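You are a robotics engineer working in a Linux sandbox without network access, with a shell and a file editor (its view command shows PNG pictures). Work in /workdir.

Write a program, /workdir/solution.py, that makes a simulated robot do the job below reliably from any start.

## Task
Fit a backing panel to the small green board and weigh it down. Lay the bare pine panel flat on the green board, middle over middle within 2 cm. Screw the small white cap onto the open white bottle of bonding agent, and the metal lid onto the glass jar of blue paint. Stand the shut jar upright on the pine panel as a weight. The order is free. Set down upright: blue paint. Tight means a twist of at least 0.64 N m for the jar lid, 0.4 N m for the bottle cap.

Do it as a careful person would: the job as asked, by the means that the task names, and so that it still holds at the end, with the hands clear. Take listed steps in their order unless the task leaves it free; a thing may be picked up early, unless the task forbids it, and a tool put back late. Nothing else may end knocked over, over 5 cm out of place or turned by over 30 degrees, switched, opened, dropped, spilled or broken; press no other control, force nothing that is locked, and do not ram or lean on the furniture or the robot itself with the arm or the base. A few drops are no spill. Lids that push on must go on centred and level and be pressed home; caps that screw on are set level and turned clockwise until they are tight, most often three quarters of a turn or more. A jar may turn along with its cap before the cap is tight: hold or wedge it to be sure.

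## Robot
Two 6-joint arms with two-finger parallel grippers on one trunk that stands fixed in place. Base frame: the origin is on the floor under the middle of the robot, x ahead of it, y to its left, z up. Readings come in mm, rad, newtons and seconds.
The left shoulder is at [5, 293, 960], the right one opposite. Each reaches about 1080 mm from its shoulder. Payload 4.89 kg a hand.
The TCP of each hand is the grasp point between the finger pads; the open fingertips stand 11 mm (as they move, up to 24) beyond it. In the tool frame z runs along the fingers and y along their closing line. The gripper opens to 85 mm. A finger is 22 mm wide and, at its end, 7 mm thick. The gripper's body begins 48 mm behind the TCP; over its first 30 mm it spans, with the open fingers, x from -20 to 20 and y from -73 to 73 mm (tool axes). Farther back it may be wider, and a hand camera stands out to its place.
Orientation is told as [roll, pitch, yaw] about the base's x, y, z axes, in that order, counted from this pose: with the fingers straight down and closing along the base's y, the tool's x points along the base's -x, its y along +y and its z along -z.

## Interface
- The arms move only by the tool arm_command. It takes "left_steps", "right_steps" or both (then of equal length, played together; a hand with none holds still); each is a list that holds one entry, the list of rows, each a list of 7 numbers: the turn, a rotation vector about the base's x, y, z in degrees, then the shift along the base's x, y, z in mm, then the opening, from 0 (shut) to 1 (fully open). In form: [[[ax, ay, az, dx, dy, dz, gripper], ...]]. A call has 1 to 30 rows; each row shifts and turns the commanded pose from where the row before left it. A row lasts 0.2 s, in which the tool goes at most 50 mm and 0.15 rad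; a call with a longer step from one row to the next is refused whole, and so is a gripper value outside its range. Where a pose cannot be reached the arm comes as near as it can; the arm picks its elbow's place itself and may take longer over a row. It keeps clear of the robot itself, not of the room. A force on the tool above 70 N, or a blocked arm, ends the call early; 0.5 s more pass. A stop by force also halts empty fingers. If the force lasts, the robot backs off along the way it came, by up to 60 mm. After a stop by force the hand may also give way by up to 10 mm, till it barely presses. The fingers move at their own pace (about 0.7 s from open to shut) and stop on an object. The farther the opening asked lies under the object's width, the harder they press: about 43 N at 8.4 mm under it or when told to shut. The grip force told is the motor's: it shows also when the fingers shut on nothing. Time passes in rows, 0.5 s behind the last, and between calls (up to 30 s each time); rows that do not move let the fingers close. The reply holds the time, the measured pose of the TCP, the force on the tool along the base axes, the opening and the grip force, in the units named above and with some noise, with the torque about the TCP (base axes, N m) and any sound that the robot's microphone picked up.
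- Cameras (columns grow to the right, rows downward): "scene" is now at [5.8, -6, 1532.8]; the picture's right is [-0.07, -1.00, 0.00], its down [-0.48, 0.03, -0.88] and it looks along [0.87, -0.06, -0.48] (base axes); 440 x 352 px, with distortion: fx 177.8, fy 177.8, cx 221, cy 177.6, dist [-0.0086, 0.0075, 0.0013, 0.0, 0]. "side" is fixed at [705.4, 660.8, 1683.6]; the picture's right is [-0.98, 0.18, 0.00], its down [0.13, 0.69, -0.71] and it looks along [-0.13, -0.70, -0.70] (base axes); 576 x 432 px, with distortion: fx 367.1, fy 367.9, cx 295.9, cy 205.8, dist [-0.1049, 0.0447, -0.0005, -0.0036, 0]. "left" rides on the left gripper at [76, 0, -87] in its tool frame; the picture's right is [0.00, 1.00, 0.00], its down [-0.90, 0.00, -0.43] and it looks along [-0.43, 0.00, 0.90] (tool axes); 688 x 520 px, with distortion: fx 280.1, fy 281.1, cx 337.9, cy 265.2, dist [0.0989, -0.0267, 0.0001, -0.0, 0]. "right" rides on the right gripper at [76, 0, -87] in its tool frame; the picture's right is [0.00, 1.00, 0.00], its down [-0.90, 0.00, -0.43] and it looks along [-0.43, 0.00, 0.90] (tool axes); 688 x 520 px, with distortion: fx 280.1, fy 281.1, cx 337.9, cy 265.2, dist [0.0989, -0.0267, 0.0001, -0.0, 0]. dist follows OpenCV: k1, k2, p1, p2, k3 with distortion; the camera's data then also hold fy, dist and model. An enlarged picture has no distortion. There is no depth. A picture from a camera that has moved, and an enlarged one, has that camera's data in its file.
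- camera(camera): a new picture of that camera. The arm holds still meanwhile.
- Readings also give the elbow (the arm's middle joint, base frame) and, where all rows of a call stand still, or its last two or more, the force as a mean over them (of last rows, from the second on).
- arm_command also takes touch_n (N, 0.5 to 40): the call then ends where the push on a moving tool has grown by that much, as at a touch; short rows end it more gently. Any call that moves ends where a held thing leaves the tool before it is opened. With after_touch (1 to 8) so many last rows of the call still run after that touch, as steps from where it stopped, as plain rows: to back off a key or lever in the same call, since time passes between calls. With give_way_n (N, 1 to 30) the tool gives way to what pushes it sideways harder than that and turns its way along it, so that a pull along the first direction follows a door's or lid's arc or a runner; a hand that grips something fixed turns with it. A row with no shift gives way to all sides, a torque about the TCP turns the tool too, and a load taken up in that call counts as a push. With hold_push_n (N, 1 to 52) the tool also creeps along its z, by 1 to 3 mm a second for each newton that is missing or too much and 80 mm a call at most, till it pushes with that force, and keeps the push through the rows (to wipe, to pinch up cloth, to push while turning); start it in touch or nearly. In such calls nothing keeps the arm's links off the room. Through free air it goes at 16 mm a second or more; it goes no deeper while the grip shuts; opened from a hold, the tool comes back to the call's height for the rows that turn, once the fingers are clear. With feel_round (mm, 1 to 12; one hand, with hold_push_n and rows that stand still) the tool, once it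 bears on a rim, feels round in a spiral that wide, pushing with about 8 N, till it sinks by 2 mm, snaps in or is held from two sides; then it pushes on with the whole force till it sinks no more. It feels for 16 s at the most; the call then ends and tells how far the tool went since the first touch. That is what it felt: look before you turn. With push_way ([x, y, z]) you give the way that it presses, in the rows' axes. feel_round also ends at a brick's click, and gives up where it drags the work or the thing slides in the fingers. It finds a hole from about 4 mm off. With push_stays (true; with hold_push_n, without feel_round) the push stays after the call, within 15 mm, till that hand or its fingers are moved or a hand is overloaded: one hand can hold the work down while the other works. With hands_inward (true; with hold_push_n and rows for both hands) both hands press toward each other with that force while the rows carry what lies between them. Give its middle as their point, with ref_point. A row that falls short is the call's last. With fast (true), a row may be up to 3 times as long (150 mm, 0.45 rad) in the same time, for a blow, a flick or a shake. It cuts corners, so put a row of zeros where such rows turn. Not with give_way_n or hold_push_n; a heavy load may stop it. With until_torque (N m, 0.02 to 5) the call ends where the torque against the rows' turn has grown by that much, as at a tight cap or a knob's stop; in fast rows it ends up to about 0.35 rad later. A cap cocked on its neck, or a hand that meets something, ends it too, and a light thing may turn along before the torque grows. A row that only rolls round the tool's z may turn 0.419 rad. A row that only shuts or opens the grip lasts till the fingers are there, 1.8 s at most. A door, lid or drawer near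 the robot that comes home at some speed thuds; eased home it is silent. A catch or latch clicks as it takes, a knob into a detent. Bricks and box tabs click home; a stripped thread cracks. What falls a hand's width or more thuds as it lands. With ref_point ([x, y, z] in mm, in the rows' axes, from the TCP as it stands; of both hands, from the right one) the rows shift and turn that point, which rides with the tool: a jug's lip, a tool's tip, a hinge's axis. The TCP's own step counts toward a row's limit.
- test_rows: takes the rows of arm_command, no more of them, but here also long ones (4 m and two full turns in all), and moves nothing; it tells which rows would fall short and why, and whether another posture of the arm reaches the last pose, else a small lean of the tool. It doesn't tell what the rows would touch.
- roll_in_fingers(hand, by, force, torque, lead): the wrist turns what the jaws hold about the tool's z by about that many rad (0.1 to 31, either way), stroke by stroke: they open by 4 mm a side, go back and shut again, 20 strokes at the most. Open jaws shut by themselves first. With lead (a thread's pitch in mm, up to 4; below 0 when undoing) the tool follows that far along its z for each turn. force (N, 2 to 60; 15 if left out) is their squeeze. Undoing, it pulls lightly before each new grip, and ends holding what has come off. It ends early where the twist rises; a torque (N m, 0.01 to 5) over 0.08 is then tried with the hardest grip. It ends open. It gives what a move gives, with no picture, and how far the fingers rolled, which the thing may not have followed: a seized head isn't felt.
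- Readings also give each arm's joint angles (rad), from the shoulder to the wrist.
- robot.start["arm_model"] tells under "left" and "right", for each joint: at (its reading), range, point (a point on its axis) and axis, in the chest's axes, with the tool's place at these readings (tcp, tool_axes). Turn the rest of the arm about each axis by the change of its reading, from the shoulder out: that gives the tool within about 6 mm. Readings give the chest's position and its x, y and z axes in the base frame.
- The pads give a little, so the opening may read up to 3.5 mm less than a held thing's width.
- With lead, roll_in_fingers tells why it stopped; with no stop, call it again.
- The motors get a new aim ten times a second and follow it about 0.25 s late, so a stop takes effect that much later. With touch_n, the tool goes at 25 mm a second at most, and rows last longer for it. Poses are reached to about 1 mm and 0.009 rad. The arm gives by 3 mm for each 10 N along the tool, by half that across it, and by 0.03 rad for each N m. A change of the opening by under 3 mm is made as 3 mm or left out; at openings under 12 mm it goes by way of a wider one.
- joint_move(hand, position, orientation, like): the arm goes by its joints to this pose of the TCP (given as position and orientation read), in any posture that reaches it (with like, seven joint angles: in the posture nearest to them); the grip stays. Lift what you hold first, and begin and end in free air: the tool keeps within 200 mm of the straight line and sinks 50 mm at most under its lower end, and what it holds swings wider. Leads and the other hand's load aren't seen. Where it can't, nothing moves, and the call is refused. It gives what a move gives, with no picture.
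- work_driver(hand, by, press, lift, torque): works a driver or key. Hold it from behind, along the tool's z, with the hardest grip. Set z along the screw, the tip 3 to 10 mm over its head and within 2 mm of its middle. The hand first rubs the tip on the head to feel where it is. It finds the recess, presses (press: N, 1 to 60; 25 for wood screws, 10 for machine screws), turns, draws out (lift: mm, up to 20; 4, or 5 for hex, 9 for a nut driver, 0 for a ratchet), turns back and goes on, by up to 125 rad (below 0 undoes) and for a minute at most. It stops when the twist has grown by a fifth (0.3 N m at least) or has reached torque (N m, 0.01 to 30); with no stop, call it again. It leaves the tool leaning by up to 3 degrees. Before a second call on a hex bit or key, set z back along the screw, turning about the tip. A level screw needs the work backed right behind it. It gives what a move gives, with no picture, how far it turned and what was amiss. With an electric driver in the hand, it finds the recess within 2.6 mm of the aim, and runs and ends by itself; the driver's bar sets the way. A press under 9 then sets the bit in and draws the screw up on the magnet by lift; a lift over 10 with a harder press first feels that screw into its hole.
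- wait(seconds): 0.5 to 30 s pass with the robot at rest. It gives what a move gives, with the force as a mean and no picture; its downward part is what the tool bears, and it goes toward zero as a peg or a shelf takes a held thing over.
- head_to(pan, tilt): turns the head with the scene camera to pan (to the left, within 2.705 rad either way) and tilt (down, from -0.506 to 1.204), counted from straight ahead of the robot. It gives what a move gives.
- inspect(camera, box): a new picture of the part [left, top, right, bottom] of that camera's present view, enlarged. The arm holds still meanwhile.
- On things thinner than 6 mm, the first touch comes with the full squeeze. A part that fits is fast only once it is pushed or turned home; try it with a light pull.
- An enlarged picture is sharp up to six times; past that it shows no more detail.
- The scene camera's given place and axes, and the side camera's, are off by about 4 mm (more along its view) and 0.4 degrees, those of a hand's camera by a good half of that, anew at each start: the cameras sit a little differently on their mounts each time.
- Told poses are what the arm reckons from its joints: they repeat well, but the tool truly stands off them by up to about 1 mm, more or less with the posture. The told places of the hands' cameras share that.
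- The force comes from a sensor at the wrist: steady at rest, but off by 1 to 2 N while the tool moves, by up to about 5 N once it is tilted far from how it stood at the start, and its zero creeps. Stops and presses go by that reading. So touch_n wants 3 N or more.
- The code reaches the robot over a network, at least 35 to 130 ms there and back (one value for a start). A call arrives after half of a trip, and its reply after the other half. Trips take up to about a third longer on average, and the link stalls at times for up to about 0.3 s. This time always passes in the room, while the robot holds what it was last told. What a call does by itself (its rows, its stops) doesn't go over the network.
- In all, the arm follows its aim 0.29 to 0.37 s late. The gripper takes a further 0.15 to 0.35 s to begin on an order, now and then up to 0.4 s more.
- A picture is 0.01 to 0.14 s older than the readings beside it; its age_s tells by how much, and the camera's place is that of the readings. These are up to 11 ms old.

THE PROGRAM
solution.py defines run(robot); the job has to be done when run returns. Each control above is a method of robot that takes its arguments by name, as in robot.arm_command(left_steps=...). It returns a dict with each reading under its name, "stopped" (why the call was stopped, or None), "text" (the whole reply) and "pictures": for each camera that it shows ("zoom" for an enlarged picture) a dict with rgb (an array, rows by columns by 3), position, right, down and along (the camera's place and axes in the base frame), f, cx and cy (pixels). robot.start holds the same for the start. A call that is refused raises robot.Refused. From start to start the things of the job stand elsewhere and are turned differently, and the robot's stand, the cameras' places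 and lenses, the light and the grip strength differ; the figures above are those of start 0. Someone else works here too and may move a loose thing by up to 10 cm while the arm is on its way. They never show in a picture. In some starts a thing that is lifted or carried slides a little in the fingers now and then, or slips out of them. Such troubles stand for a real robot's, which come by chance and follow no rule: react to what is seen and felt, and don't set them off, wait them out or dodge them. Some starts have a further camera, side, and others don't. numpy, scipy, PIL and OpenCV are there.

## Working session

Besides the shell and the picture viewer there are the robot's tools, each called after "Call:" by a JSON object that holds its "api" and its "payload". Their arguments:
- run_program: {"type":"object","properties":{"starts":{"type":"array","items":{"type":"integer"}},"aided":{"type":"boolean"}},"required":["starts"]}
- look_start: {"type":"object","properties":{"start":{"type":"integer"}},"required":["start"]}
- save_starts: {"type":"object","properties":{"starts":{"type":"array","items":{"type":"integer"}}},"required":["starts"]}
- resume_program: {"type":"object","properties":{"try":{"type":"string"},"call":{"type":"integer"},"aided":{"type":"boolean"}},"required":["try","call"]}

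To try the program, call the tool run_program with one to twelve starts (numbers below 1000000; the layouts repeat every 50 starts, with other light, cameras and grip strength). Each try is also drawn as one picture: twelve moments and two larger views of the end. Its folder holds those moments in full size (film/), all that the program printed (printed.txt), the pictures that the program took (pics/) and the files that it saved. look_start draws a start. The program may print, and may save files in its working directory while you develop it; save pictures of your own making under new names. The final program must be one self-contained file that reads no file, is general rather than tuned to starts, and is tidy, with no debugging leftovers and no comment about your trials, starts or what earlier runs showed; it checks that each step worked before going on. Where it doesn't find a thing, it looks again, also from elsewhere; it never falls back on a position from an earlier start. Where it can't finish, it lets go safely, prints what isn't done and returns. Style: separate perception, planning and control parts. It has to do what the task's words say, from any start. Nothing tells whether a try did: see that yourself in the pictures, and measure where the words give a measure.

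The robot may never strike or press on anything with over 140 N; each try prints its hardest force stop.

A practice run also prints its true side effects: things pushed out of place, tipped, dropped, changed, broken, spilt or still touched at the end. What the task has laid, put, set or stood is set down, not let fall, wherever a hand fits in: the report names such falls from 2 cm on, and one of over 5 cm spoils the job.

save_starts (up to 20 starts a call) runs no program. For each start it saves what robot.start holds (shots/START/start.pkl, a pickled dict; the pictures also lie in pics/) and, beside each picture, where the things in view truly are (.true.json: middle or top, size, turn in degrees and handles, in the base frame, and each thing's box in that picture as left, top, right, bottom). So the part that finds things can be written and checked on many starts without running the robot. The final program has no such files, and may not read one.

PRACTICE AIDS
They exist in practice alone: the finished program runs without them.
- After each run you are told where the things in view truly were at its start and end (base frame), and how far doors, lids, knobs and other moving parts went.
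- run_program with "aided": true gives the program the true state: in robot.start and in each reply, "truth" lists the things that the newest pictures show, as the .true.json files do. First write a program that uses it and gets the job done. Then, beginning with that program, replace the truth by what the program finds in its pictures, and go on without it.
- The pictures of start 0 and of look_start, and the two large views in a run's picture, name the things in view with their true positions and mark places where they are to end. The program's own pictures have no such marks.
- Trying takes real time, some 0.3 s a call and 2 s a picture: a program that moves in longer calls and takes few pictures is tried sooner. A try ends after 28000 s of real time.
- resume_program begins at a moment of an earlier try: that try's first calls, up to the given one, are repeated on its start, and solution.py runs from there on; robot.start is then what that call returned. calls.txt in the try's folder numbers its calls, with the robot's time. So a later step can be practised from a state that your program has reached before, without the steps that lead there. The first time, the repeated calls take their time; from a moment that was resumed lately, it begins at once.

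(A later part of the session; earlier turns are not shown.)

View /tmp/ends42.png

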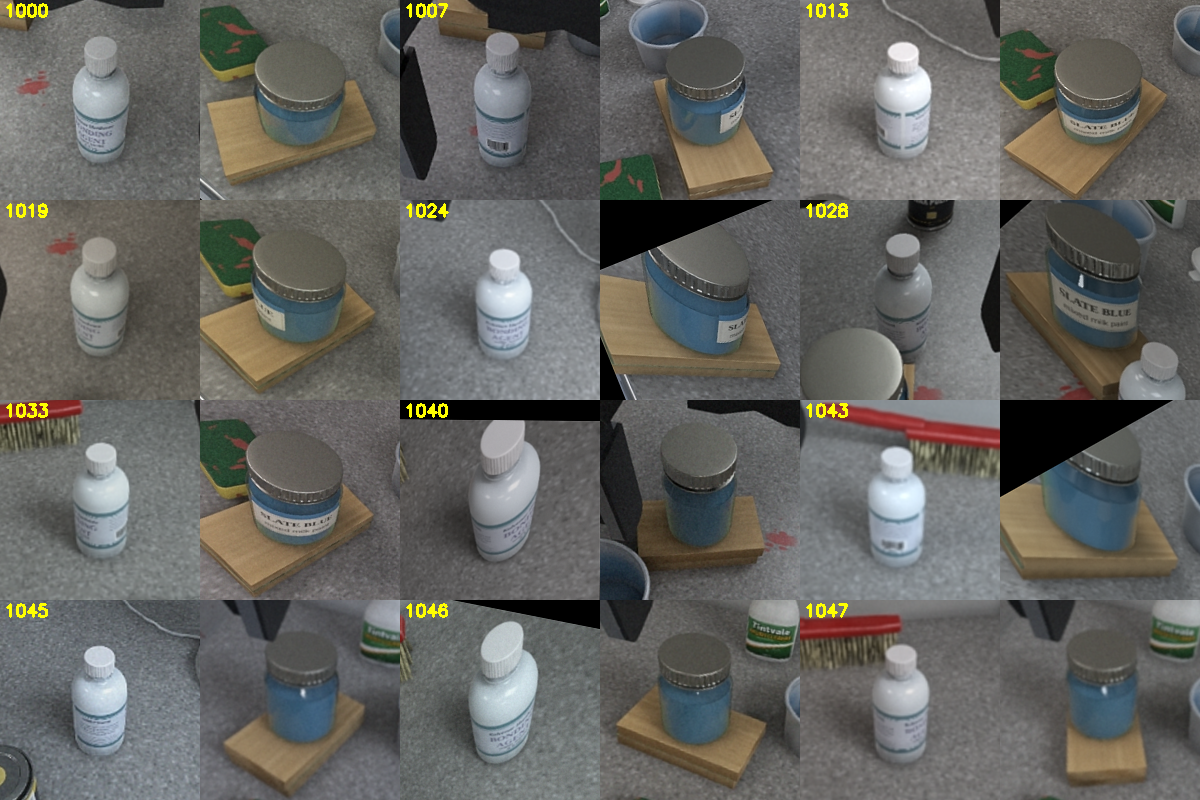

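Call:
{"api": "run_program", "payload": {"starts": [2001,2004,2009,2015,2021,2026,2031,2036,2039,2042,2044,2049]}}

```text
start 2001: the program ran to its end; ended at 533 s after 244 calls; force stops 0; side effects: none; picture: runs/043_start2001/film.png
truly, at the start (base frame, mm): pine sample board middle [670.0, -200.0, 994.0], turned 180.0 degrees; green sample board middle [685.0, 314.0, 919.0], turned 175.0 degrees; spare bonding agent bottle middle [813.0, -233.0, 976.0], turned -32.0 degrees; blue paint jar middle [799.0, 75.0, 961.0], turned -32.0 degrees; wax polish tin middle [670.0, -200.0, 945.0], turned 180.0 degrees; bottle cap middle [650.0, 0.0, 918.0], turned 180.0 degrees
truly, at the end (base frame, mm): pine sample board middle [630.0, 326.0, 938.0], turned 174.0 degrees; green sample board middle [628.0, 326.0, 919.0], turned 174.0 degrees; spare bonding agent bottle middle [814.0, -234.0, 976.0], turned -34.0 degrees; blue paint jar middle [629.0, 328.0, 999.0], turned -29.0 degrees; jar lid middle [629.0, 328.0, 1047.0], turned -71.0 degrees; sponge middle [658.0, 470.0, 926.0]; wax polish tin lid middle [670.0, -200.0, 983.0], turned 180.0 degrees
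truly, parts that move: desk fan vanes turns from 0 (shut) to 180 (open) degrees: 0 at the start, 0 to 0 on the way, 0 at the end; desk fan speed dial turns from 0 (shut) to 120 (open) degrees: 0 at the start, 0 to 0 on the way, 0 at the end; top right counter drawer slides from 0 (shut) to 475 (open) mm: 0 at the start, 0 to 0 on the way, 0 at the end; cleaner spray bottle trigger turns from 0 (shut) to 20 (open) degrees: -0 at the start, -0 to -0 on the way, -0 at the end; second right counter drawer slides from 0 (shut) to 475 (open) mm: 0 at the start, 0 to 0 on the way, 0 at the end; left counter cupboard door turns from 0 (shut) to 94 (open) degrees: 0 at the start, 0 to 0 on the way, 0 at the end
The jar lid is tight at 0.91 N m.
The bottle cap is tight at 0.56 N m.
The job is done.

start 2004: the program ran to its end; ended at 516 s after 239 calls; force stops 0; side effects: none; picture: runs/043_start2004/film.png
truly, at the start (base frame, mm): pine sample board middle [670.0, -200.0, 994.0], turned 180.0 degrees; green sample board middle [650.0, 350.0, 919.0], turned 180.0 degrees; spare bonding agent bottle middle [949.0, 37.0, 976.0], turned 105.0 degrees; blue paint jar middle [637.0, 95.0, 961.0], turned 119.0 degrees; jar lid middle [630.0, 200.0, 917.0], turned 180.0 degrees; sponge middle [658.0, 470.0, 926.0]; bottle cap middle [650.0, 0.0, 918.0], turned 180.0 degrees
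truly, at the end (base frame, mm): pine sample board middle [651.0, 349.0, 938.0], turned -180.0 degrees; green sample board middle [650.0, 350.0, 919.0], turned 180.0 degrees; spare bonding agent bottle middle [949.0, 35.0, 976.0], turned 108.0 degrees; blue paint jar middle [651.0, 349.0, 999.0], turned 119.0 degrees; jar lid middle [651.0, 349.0, 1047.0], turned -83.0 degrees; sponge middle [658.0, 470.0, 926.0]; wax polish tin lid middle [670.0, -200.0, 983.0], turned 180.0 degrees
truly, parts that move: desk fan vanes turns from 0 (shut) to 180 (open) degrees: 0 at the start, 0 to 0 on the way, 0 at the end; desk fan speed dial turns from 0 (shut) to 120 (open) degrees: 0 at the start, 0 to 0 on the way, 0 at the end; top right counter drawer slides from 0 (shut) to 475 (open) mm: 0 at the start, 0 to 0 on the way, 0 at the end; cleaner spray bottle trigger turns from 0 (shut) to 20 (open) degrees: -0 at the start, -0 to -0 on the way, -0 at the end; second right counter drawer slides from 0 (shut) to 475 (open) mm: 0 at the start, 0 to 0 on the way, 0 at the end; left counter cupboard door turns from 0 (shut) to 94 (open) degrees: 0 at the start, 0 to 0 on the way, 0 at the end
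The jar lid is tight at 0.90 N m.
The bottle cap is tight at 0.60 N m.
The job is done.

start 2009: the program ran to its end; ended at 532 s after 238 calls; force stops 0; side effects: none; picture: runs/043_start2009/film.png
truly, at the start (base frame, mm): pine sample board middle [670.0, -250.0, 994.0], turned 180.0 degrees; green sample board middle [697.0, 280.0, 919.0], turned 10.0 degrees; spare bonding agent bottle middle [932.0, -70.0, 976.0], turned -57.0 degrees; blue paint jar middle [908.0, 51.0, 961.0], turned 130.0 degrees; jar lid middle [630.0, 150.0, 917.0], turned 180.0 degrees
truly, at the end (base frame, mm): pine sample board middle [697.0, 281.0, 938.0], turned -170.0 degrees; green sample board middle [697.0, 280.0, 919.0], turned 10.0 degrees; spare bonding agent bottle middle [933.0, -70.0, 976.0], turned -59.0 degrees; blue paint jar middle [698.0, 281.0, 999.0], turned 129.0 degrees; jar lid middle [698.0, 281.0, 1047.0], turned -80.0 degrees; sponge middle [658.0, 420.0, 926.0]; wax polish tin lid middle [670.0, -250.0, 983.0], turned 180.0 degrees; wax polish tin middle [670.0, -250.0, 945.0], turned 180.0 degrees
truly, parts that move: desk fan vanes turns from 0 (shut) to 180 (open) degrees: 0 at the start, 0 to 0 on the way, 0 at the end; desk fan speed dial turns from 0 (shut) to 120 (open) degrees: 0 at the start, 0 to 0 on the way, 0 at the end; cleaner spray bottle trigger turns from 0 (shut) to 20 (open) degrees: -0 at the start, -0 to -0 on the way, -0 at the end; top right counter drawer slides from 0 (shut) to 475 (open) mm: 0 at the start, 0 to 0 on the way, 0 at the end; second right counter drawer slides from 0 (shut) to 475 (open) mm: 0 at the start, 0 to 0 on the way, 0 at the end; left counter cupboard door turns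 from 0 (shut) to 94 (open) degrees: 0 at the start, 0 to 0 on the way, 0 at the end
The jar lid is tight at 0.92 N m.
The bottle cap is tight at 0.56 N m.
The job is done.

start 2015: the program ran to its end; ended at 515 s after 240 calls; force stops 0; side effects: none; picture: runs/043_start2015/film.png
truly, at the start (base frame, mm): pine sample board middle [670.0, -250.0, 994.0], turned 180.0 degrees; green sample board middle [650.0, 300.0, 919.0], turned -180.0 degrees; spare bonding agent bottle middle [700.0, -141.0, 976.0], turned -108.0 degrees; blue paint jar middle [822.0, -2.0, 961.0], turned 92.0 degrees; jar lid middle [630.0, 150.0, 917.0], turned -180.0 degrees
truly, at the end (base frame, mm): pine sample board middle [651.0, 300.0, 938.0], turned -180.0 degrees; green sample board middle [650.0, 300.0, 919.0], turned 180.0 degrees; spare bonding agent bottle middle [701.0, -141.0, 976.0], turned -108.0 degrees; blue paint jar middle [652.0, 300.0, 999.0], turned 85.0 degrees; jar lid middle [652.0, 300.0, 1047.0], turned -86.0 degrees; sponge middle [658.0, 420.0, 926.0]; wax polish tin lid middle [670.0, -250.0, 983.0], turned 180.0 degrees; wax polish tin middle [670.0, -250.0, 945.0], turned 180.0 degrees
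truly, parts that move: desk fan vanes turns from 0 (shut) to 180 (open) degrees: 0 at the start, 0 to 0 on the way, 0 at the end; desk fan speed dial turns from 0 (shut) to 120 (open) degrees: 0 at the start, 0 to 0 on the way, 0 at the end; cleaner spray bottle trigger turns from 0 (shut) to 20 (open) degrees: -0 at the start, -0 to -0 on the way, -0 at the end; top right counter drawer slides from 0 (shut) to 475 (open) mm: 0 at the start, 0 to 0 on the way, 0 at the end; second right counter drawer slides from 0 (shut) to 475 (open) mm: 0 at the start, 0 to 0 on the way, 0 at the end; left counter cupboard door turns from 0 (shut) to 94 (open) degrees: 0 at the start, 0 to 0 on the way, 0 at the end
The jar lid is tight at 0.92 N m.
The bottle cap is tight at 0.57 N m.
The job is done.

start 2021: the program ran to its end; ended at 514 s after 244 calls; force stops 0; side effects: none; picture: runs/043_start2021/film.png
truly, at the start (base frame, mm): pine sample board middle [670.0, -200.0, 994.0], turned 180.0 degrees; green sample board middle [650.0, 350.0, 919.0], turned 180.0 degrees; spare bonding agent bottle middle [869.0, -144.0, 976.0], turned -3.0 degrees; blue paint jar middle [736.0, -78.0, 961.0], turned 65.0 degrees; wax polish tin middle [670.0, -200.0, 945.0], turned 180.0 degrees
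truly, at the end (base frame, mm): pine sample board middle [639.0, 291.0, 938.0], turned 179.0 degrees; green sample board middle [637.0, 290.0, 919.0], turned 180.0 degrees; spare bonding agent bottle middle [870.0, -145.0, 976.0], turned -5.0 degrees; blue paint jar middle [639.0, 290.0, 999.0], turned 55.0 degrees; jar lid middle [639.0, 290.0, 1047.0], turned -88.0 degrees; sponge middle [658.0, 470.0, 926.0]; wax polish tin lid middle [670.0, -200.0, 983.0], turned 180.0 degrees
truly, parts that move: desk fan vanes turns from 0 (shut) to 180 (open) degrees: 0 at the start, 0 to 0 on the way, 0 at the end; desk fan speed dial turns from 0 (shut) to 120 (open) degrees: 0 at the start, 0 to 0 on the way, 0 at the end; top right counter drawer slides from 0 (shut) to 475 (open) mm: 0 at the start, 0 to 0 on the way, 0 at the end; cleaner spray bottle trigger turns from 0 (shut) to 20 (open) degrees: -0 at the start, -0 to -0 on the way, -0 at the end; second right counter drawer slides from 0 (shut) to 475 (open) mm: 0 at the start, 0 to 0 on the way, 0 at the end; left counter cupboard door turns from 0 (shut) to 94 (open) degrees: 0 at the start, 0 to 0 on the way, 0 at the end
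The jar lid is tight at 0.96 N m.
The bottle cap is tight at 0.56 N m.
The job is done.

start 2026: the program ran to its end; ended at 530 s after 244 calls; force stops 0; side effects: none; picture: runs/043_start2026/film.png
truly, at the start (base frame, mm): pine sample board middle [670.0, -200.0, 994.0], turned 180.0 degrees; green sample board middle [684.0, 309.0, 919.0], turned 168.0 degrees; spare bonding agent bottle middle [860.0, 115.0, 976.0], turned 76.0 degrees; blue paint jar middle [746.0, 55.0, 961.0], turned -177.0 degrees; wax polish tin middle [670.0, -200.0, 945.0], turned 180.0 degrees; jar lid middle [630.0, 200.0, 917.0], turned 180.0 degrees; bottle cap middle [650.0, 0.0, 918.0], turned 180.0 degrees
truly, at the end (base frame, mm): pine sample board middle [685.0, 309.0, 938.0], turned 168.0 degrees; green sample board middle [684.0, 309.0, 919.0], turned 168.0 degrees; spare bonding agent bottle middle [861.0, 114.0, 976.0], turned 76.0 degrees; blue paint jar middle [686.0, 310.0, 999.0], turned 176.0 degrees; jar lid middle [686.0, 310.0, 1047.0], turned -83.0 degrees; sponge middle [658.0, 470.0, 926.0]; wax polish tin lid middle [670.0, -200.0, 983.0], turned 180.0 degrees
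truly, parts that move: desk fan vanes turns from 0 (shut) to 180 (open) degrees: 0 at the start, 0 to 0 on the way, 0 at the end; desk fan speed dial turns from 0 (shut) to 120 (open) degrees: 0 at the start, 0 to 0 on the way, 0 at the end; top right counter drawer slides from 0 (shut) to 475 (open) mm: 0 at the start, 0 to 0 on the way, 0 at the end; cleaner spray bottle trigger turns from 0 (shut) to 20 (open) degrees: -0 at the start, -0 to -0 on the way, -0 at the end; second right counter drawer slides from 0 (shut) to 475 (open) mm: 0 at the start, 0 to 0 on the way, 0 at the end; left counter cupboard door turns from 0 (shut) to 94 (open) degrees: 0 at the start, 0 to 0 on the way, 0 at the end
The jar lid is tight at 0.91 N m.
The bottle cap is tight at 0.61 N m.
The job is done.

start 2031: the program ran to its end; ended at 509 s after 242 calls; force stops 0; side effects: none; picture: runs/043_start2031/film.png
truly, at the start (base frame, mm): pine sample board middle [670.0, -250.0, 994.0], turned 180.0 degrees; green sample board middle [674.0, 266.0, 919.0], turned 172.0 degrees; spare bonding agent bottle middle [883.0, -206.0, 976.0], turned -16.0 degrees; blue paint jar middle [879.0, 126.0, 961.0], turned 125.0 degrees
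truly, at the end (base frame, mm): pine sample board middle [675.0, 268.0, 938.0], turned 172.0 degrees; green sample board middle [674.0, 266.0, 919.0], turned 172.0 degrees; spare bonding agent bottle middle [884.0, -206.0, 976.0], turned -16.0 degrees; blue paint jar middle [676.0, 268.0, 999.0], turned 124.0 degrees; jar lid middle [676.0, 268.0, 1047.0], turned -80.0 degrees; sponge middle [658.0, 420.0, 926.0]; wax polish tin lid middle [670.0, -250.0, 983.0], turned 180.0 degrees; wax polish tin middle [670.0, -250.0, 945.0], turned 180.0 degrees
truly, parts that move: desk fan vanes turns from 0 (shut) to 180 (open) degrees: 0 at the start, 0 to 0 on the way, 0 at the end; desk fan speed dial turns from 0 (shut) to 120 (open) degrees: 0 at the start, 0 to 0 on the way, 0 at the end; cleaner spray bottle trigger turns from 0 (shut) to 20 (open) degrees: -0 at the start, -0 to -0 on the way, -0 at the end; top right counter drawer slides from 0 (shut) to 475 (open) mm: 0 at the start, 0 to 0 on the way, 0 at the end; second right counter drawer slides from 0 (shut) to 475 (open) mm: 0 at the start, 0 to 0 on the way, 0 at the end; left counter cupboard door turns from 0 (shut) to 94 (open) degrees: 0 at the start, 0 to 0 on the way, 0 at the end
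The jar lid is tight at 0.93 N m.
The bottle cap is tight at 0.56 N m.
The job is done.

start 2036: the program ran to its end; ended at 512 s after 236 calls; force stops 0; side effects: none; picture: runs/043_start2036/film.png
truly, at the start (base frame, mm): pine sample board middle [670.0, -200.0, 994.0], turned 180.0 degrees; green sample board middle [614.0, 335.0, 919.0], turned -16.0 degrees; spare bonding agent bottle middle [869.0, -247.0, 976.0], turned -46.0 degrees; blue paint jar middle [939.0, -22.0, 961.0], turned 28.0 degrees; jar lid middle [630.0, 200.0, 917.0], turned -180.0 degrees
truly, at the end (base frame, mm): pine sample board middle [615.0, 334.0, 938.0], turned 164.0 degrees; green sample board middle [614.0, 335.0, 919.0], turned -16.0 degrees; spare bonding agent bottle middle [869.0, -248.0, 976.0], turned -47.0 degrees; blue paint jar middle [616.0, 333.0, 999.0], turned 26.0 degrees; jar lid middle [616.0, 333.0, 1047.0], turned -82.0 degrees; sponge middle [658.0, 470.0, 926.0]; wax polish tin lid middle [670.0, -200.0, 983.0], turned -180.0 degrees
truly, parts that move: desk fan vanes turns from 0 (shut) to 180 (open) degrees: 0 at the start, 0 to 0 on the way, 0 at the end; desk fan speed dial turns from 0 (shut) to 120 (open) degrees: 0 at the start, 0 to 0 on the way, 0 at the end; top right counter drawer slides from 0 (shut) to 475 (open) mm: 0 at the start, 0 to 0 on the way, 0 at the end; cleaner spray bottle trigger turns from 0 (shut) to 20 (open) degrees: -0 at the start, -0 to -0 on the way, -0 at the end; second right counter drawer slides from 0 (shut) to 475 (open) mm: 0 at the start, 0 to 0 on the way, 0 at the end; left counter cupboard door turns from 0 (shut) to 94 (open) degrees: 0 at the start, 0 to 0 on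 the way, 0 at the end
The jar lid is tight at 0.97 N m.
The bottle cap is tight at 0.57 N m.
The job is done.

start 2039: the program ran to its end; ended at 466 s after 219 calls; force stops 0; side effects: none; picture: runs/043_start2039/film.png
truly, at the start (base frame, mm): pine sample board middle [670.0, -200.0, 994.0], turned 180.0 degrees; green sample board middle [650.0, 350.0, 919.0], turned 180.0 degrees; spare bonding agent bottle middle [869.0, 128.0, 976.0], turned 25.0 degrees; blue paint jar middle [595.0, 87.0, 961.0], turned -123.0 degrees; jar lid middle [630.0, 200.0, 917.0], turned 180.0 degrees; wax polish tin middle [670.0, -200.0, 945.0], turned 180.0 degrees; sponge middle [658.0, 470.0, 926.0]; bottle cap middle [650.0, 0.0, 918.0], turned 180.0 degrees
truly, at the end (base frame, mm): pine sample board middle [651.0, 350.0, 938.0], turned 180.0 degrees; green sample board middle [650.0, 350.0, 919.0], turned 180.0 degrees; spare bonding agent bottle middle [869.0, 128.0, 976.0], turned 25.0 degrees; blue paint jar middle [651.0, 349.0, 999.0], turned -125.0 degrees; jar lid middle [651.0, 349.0, 1047.0], turned -80.0 degrees; sponge middle [658.0, 470.0, 926.0]; wax polish tin lid middle [670.0, -200.0, 983.0], turned 180.0 degrees
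truly, parts that move: desk fan vanes turns from 0 (shut) to 180 (open) degrees: 0 at the start, 0 to 0 on the way, 0 at the end; desk fan speed dial turns from 0 (shut) to 120 (open) degrees: 0 at the start, 0 to 0 on the way, 0 at the end; top right counter drawer slides from 0 (shut) to 475 (open) mm: 0 at the start, 0 to 0 on the way, 0 at the end; cleaner spray bottle trigger turns from 0 (shut) to 20 (open) degrees: -0 at the start, -0 to -0 on the way, -0 at the end; second right counter drawer slides from 0 (shut) to 475 (open) mm: 0 at the start, 0 to 0 on the way, 0 at the end; left counter cupboard door turns from 0 (shut) to 94 (open) degrees: 0 at the start, 0 to 0 on the way, 0 at the end
The jar lid is tight at 0.90 N m.
The bottle cap is tight at 0.57 N m.
The job is done.

start 2042: the program ran to its end; ended at 719 s after 324 calls; force stops 0; side effects: none; picture: runs/043_start2042/film.png
truly, at the start (base frame, mm): pine sample board middle [670.0, -300.0, 994.0], turned 180.0 degrees; green sample board middle [650.0, 250.0, 919.0], turned 180.0 degrees; spare bonding agent bottle middle [651.0, -392.0, 976.0], turned -12.0 degrees; blue paint jar middle [753.0, -179.0, 961.0], turned -175.0 degrees; jar lid middle [630.0, 100.0, 917.0], turned 180.0 degrees
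truly, at the end (base frame, mm): pine sample board middle [625.0, 159.0, 938.0], turned -179.0 degrees; green sample board middle [629.0, 159.0, 919.0], turned -179.0 degrees; spare bonding agent bottle middle [639.0, -414.0, 976.0], turned -15.0 degrees; blue paint jar middle [625.0, 159.0, 999.0], turned 175.0 degrees; bottle cap middle [639.0, -414.0, 1040.0], turned 102.0 degrees; wax polish tin lid middle [670.0, -300.0, 983.0], turned -180.0 degrees; jar lid middle [625.0, 159.0, 1047.0], turned -90.0 degrees; sponge middle [658.0, 370.0, 926.0]; wax polish tin middle [670.0, -300.0, 945.0], turned -180.0 degrees
truly, parts that move: desk fan vanes turns from 0 (shut) to 180 (open) degrees: 0 at the start, 0 to 0 on the way, 0 at the end; desk fan speed dial turns from 0 (shut) to 120 (open) degrees: 0 at the start, 0 to 0 on the way, 0 at the end; cleaner spray bottle trigger turns from 0 (shut) to 20 (open) degrees: -0 at the start, -0 to -0 on the way, -0 at the end; top right counter drawer slides from 0 (shut) to 475 (open) mm: 0 at the start, 0 to 0 on the way, 0 at the end; second right counter drawer slides from 0 (shut) to 475 (open) mm: 0 at the start, 0 to 0 on the way, 0 at the end; left counter cupboard door turns from 0 (shut) to 94 (open) degrees: 0 at the start, 0 to 0 on the way, 0 at the end
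Trouble: stopped in row 9 (right hand): the held thing left the tool; the commanded pose is now the measured one
The jar lid is tight at 0.95 N m.
Trouble: stopped in row 12 (right hand): the held thing left the tool; the commanded pose is now the measured one
Trouble: the green board has been moved
The bottle cap is tight at 0.58 N m.
The job is done.

start 2044: the program ran to its end; ended at 506 s after 237 calls; force stops 0; side effects: none; picture: runs/043_start2044/film.png
truly, at the start (base frame, mm): pine sample board middle [670.0, -250.0, 994.0], turned 180.0 degrees; green sample board middle [619.0, 277.0, 919.0], turned -4.0 degrees; spare bonding agent bottle middle [668.0, 58.0, 976.0], turned 67.0 degrees; blue paint jar middle [838.0, -25.0, 961.0], turned 74.0 degrees
truly, at the end (base frame, mm): pine sample board middle [620.0, 278.0, 938.0], turned 176.0 degrees; green sample board middle [619.0, 277.0, 919.0], turned -4.0 degrees; spare bonding agent bottle middle [669.0, 58.0, 976.0], turned 67.0 degrees; blue paint jar middle [621.0, 278.0, 999.0], turned 75.0 degrees; jar lid middle [621.0, 278.0, 1047.0], turned -77.0 degrees; sponge middle [658.0, 420.0, 926.0]; wax polish tin lid middle [670.0, -250.0, 983.0], turned 180.0 degrees; wax polish tin middle [670.0, -250.0, 945.0], turned 180.0 degrees
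truly, parts that move: desk fan vanes turns from 0 (shut) to 180 (open) degrees: 0 at the start, 0 to 0 on the way, 0 at the end; desk fan speed dial turns from 0 (shut) to 120 (open) degrees: 0 at the start, 0 to 0 on the way, 0 at the end; cleaner spray bottle trigger turns from 0 (shut) to 20 (open) degrees: -0 at the start, -0 to -0 on the way, -0 at the end; top right counter drawer slides from 0 (shut) to 475 (open) mm: 0 at the start, 0 to 0 on the way, 0 at the end; second right counter drawer slides from 0 (shut) to 475 (open) mm: 0 at the start, 0 to 0 on the way, 0 at the end; left counter cupboard door turns from 0 (shut) to 94 (open) degrees: 0 at the start, 0 to 0 on the way, 0 at the end
The jar lid is tight at 0.95 N m.
The bottle cap is tight at 0.59 N m.
The job is done.

start 2049: the program ran to its end; ended at 530 s after 238 calls; force stops 0; side effects: none; picture: runs/043_start2049/film.png
truly, at the start (base frame, mm): pine sample board middle [670.0, -250.0, 994.0], turned 180.0 degrees; green sample board middle [678.0, 274.0, 919.0], turned 169.0 degrees; spare bonding agent bottle middle [905.0, -143.0, 976.0], turned -154.0 degrees; blue paint jar middle [750.0, 1.0, 961.0], turned -90.0 degrees
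truly, at the end (base frame, mm): pine sample board middle [679.0, 274.0, 938.0], turned 169.0 degrees; green sample board middle [678.0, 274.0, 919.0], turned 169.0 degrees; spare bonding agent bottle middle [906.0, -142.0, 976.0], turned -155.0 degrees; blue paint jar middle [679.0, 273.0, 999.0], turned -91.0 degrees; jar lid middle [679.0, 273.0, 1047.0], turned -79.0 degrees; sponge middle [658.0, 420.0, 926.0]; wax polish tin lid middle [670.0, -250.0, 983.0], turned -180.0 degrees; wax polish tin middle [670.0, -250.0, 945.0], turned -180.0 degrees
truly, parts that move: desk fan vanes turns from 0 (shut) to 180 (open) degrees: 0 at the start, 0 to 0 on the way, 0 at the end; desk fan speed dial turns from 0 (shut) to 120 (open) degrees: 0 at the start, 0 to 0 on the way, 0 at the end; cleaner spray bottle trigger turns from 0 (shut) to 20 (open) degrees: -0 at the start, -0 to -0 on the way, -0 at the end; top right counter drawer slides from 0 (shut) to 475 (open) mm: 0 at the start, 0 to 0 on the way, 0 at the end; second right counter drawer slides from 0 (shut) to 475 (open) mm: 0 at the start, 0 to 0 on the way, 0 at the end; left counter cupboard door turns from 0 (shut) to 94 (open) degrees: 0 at the start, 0 to 0 on the way, 0 at the end
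The jar lid is tight at 0.90 N m.
The bottle cap is tight at 0.58 N m.
The job is done.
```

```bash
cd /workdir; python dev/ends.py 043 /tmp/ends43.png 2001:814,-234:629,328 2004:949,35:651,349 2009:933,-70:698,281 2015:701,-141:652,300 2021:870,-145:639,290 2026:861,114:686,310 2031:884,-206:676,268 2036:869,-248:616,333 2039:869,128:651,349 2042:639,-414:625,159 2044:669,58:621,278 2049:906,-142:679,273; ls runs/043_start2021/pics/*.png | head -12; ls runs/043_start2021/film runs/043_start2001/film; cmp solution.py runs/043_start2049/solution.py && echo same
```

```text
runs/043_start2021/pics/000_left.png
runs/043_start2021/pics/000_right.png
runs/043_start2021/pics/000_scene.png
runs/043_start2021/pics/000_side.png
runs/043_start2021/pics/002_left.png
runs/043_start2021/pics/003_right.png
runs/043_start2021/pics/005_left.png
runs/043_start2021/pics/006_right.png
runs/043_start2021/pics/009_left.png
runs/043_start2021/pics/010_right.png
runs/043_start2021/pics/016_left.png
runs/043_start2021/pics/017_right.png
runs/043_start2001/film:
00_0s.png
01_28s.png
02_55s.png
03_78s.png
04_106s.png
05_139s.png
06_182s.png
07_230s.png
08_300s.png
09_355s.png
10_443s.png
11_533s.png

runs/043_start2021/film:
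00_0s.png
01_27s.png
02_52s.png
03_80s.png
04_107s.png
05_139s.png
06_169s.png
07_215s.png
08_273s.png
09_344s.png
10_428s.png
11_514s.png
same
```

View /tmp/ends43.png

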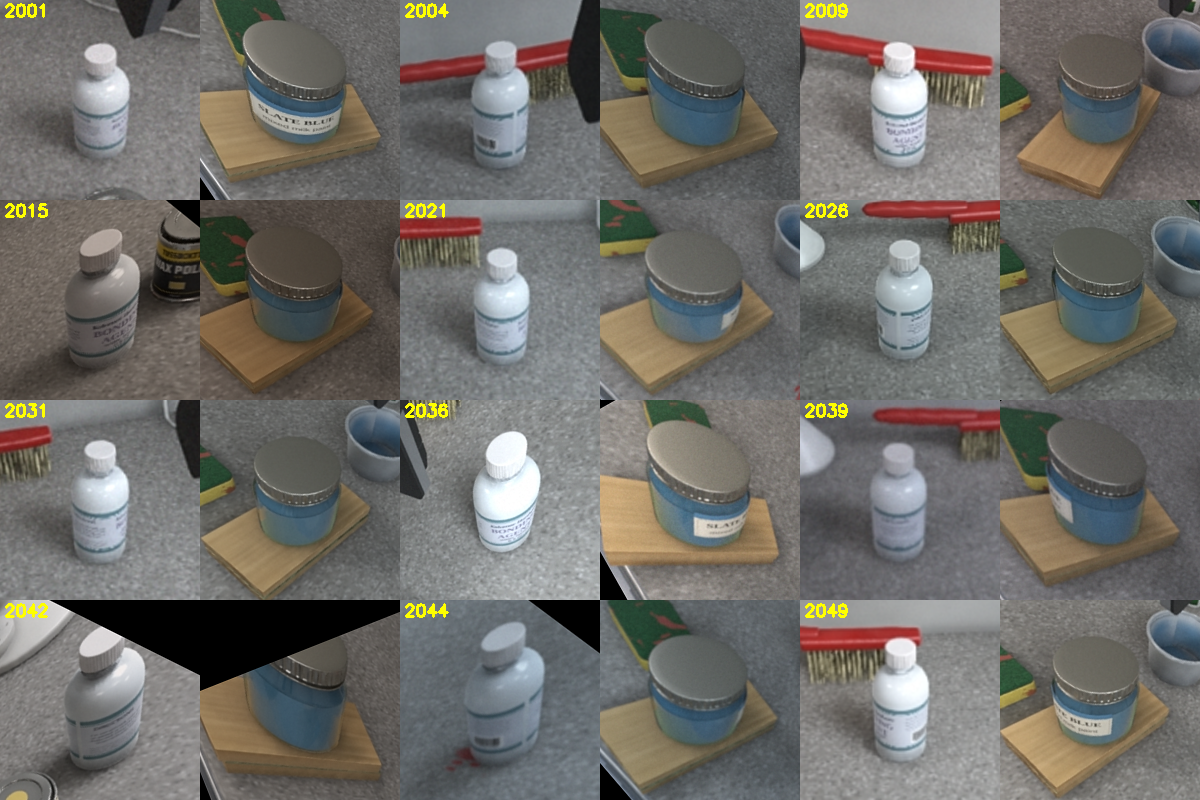

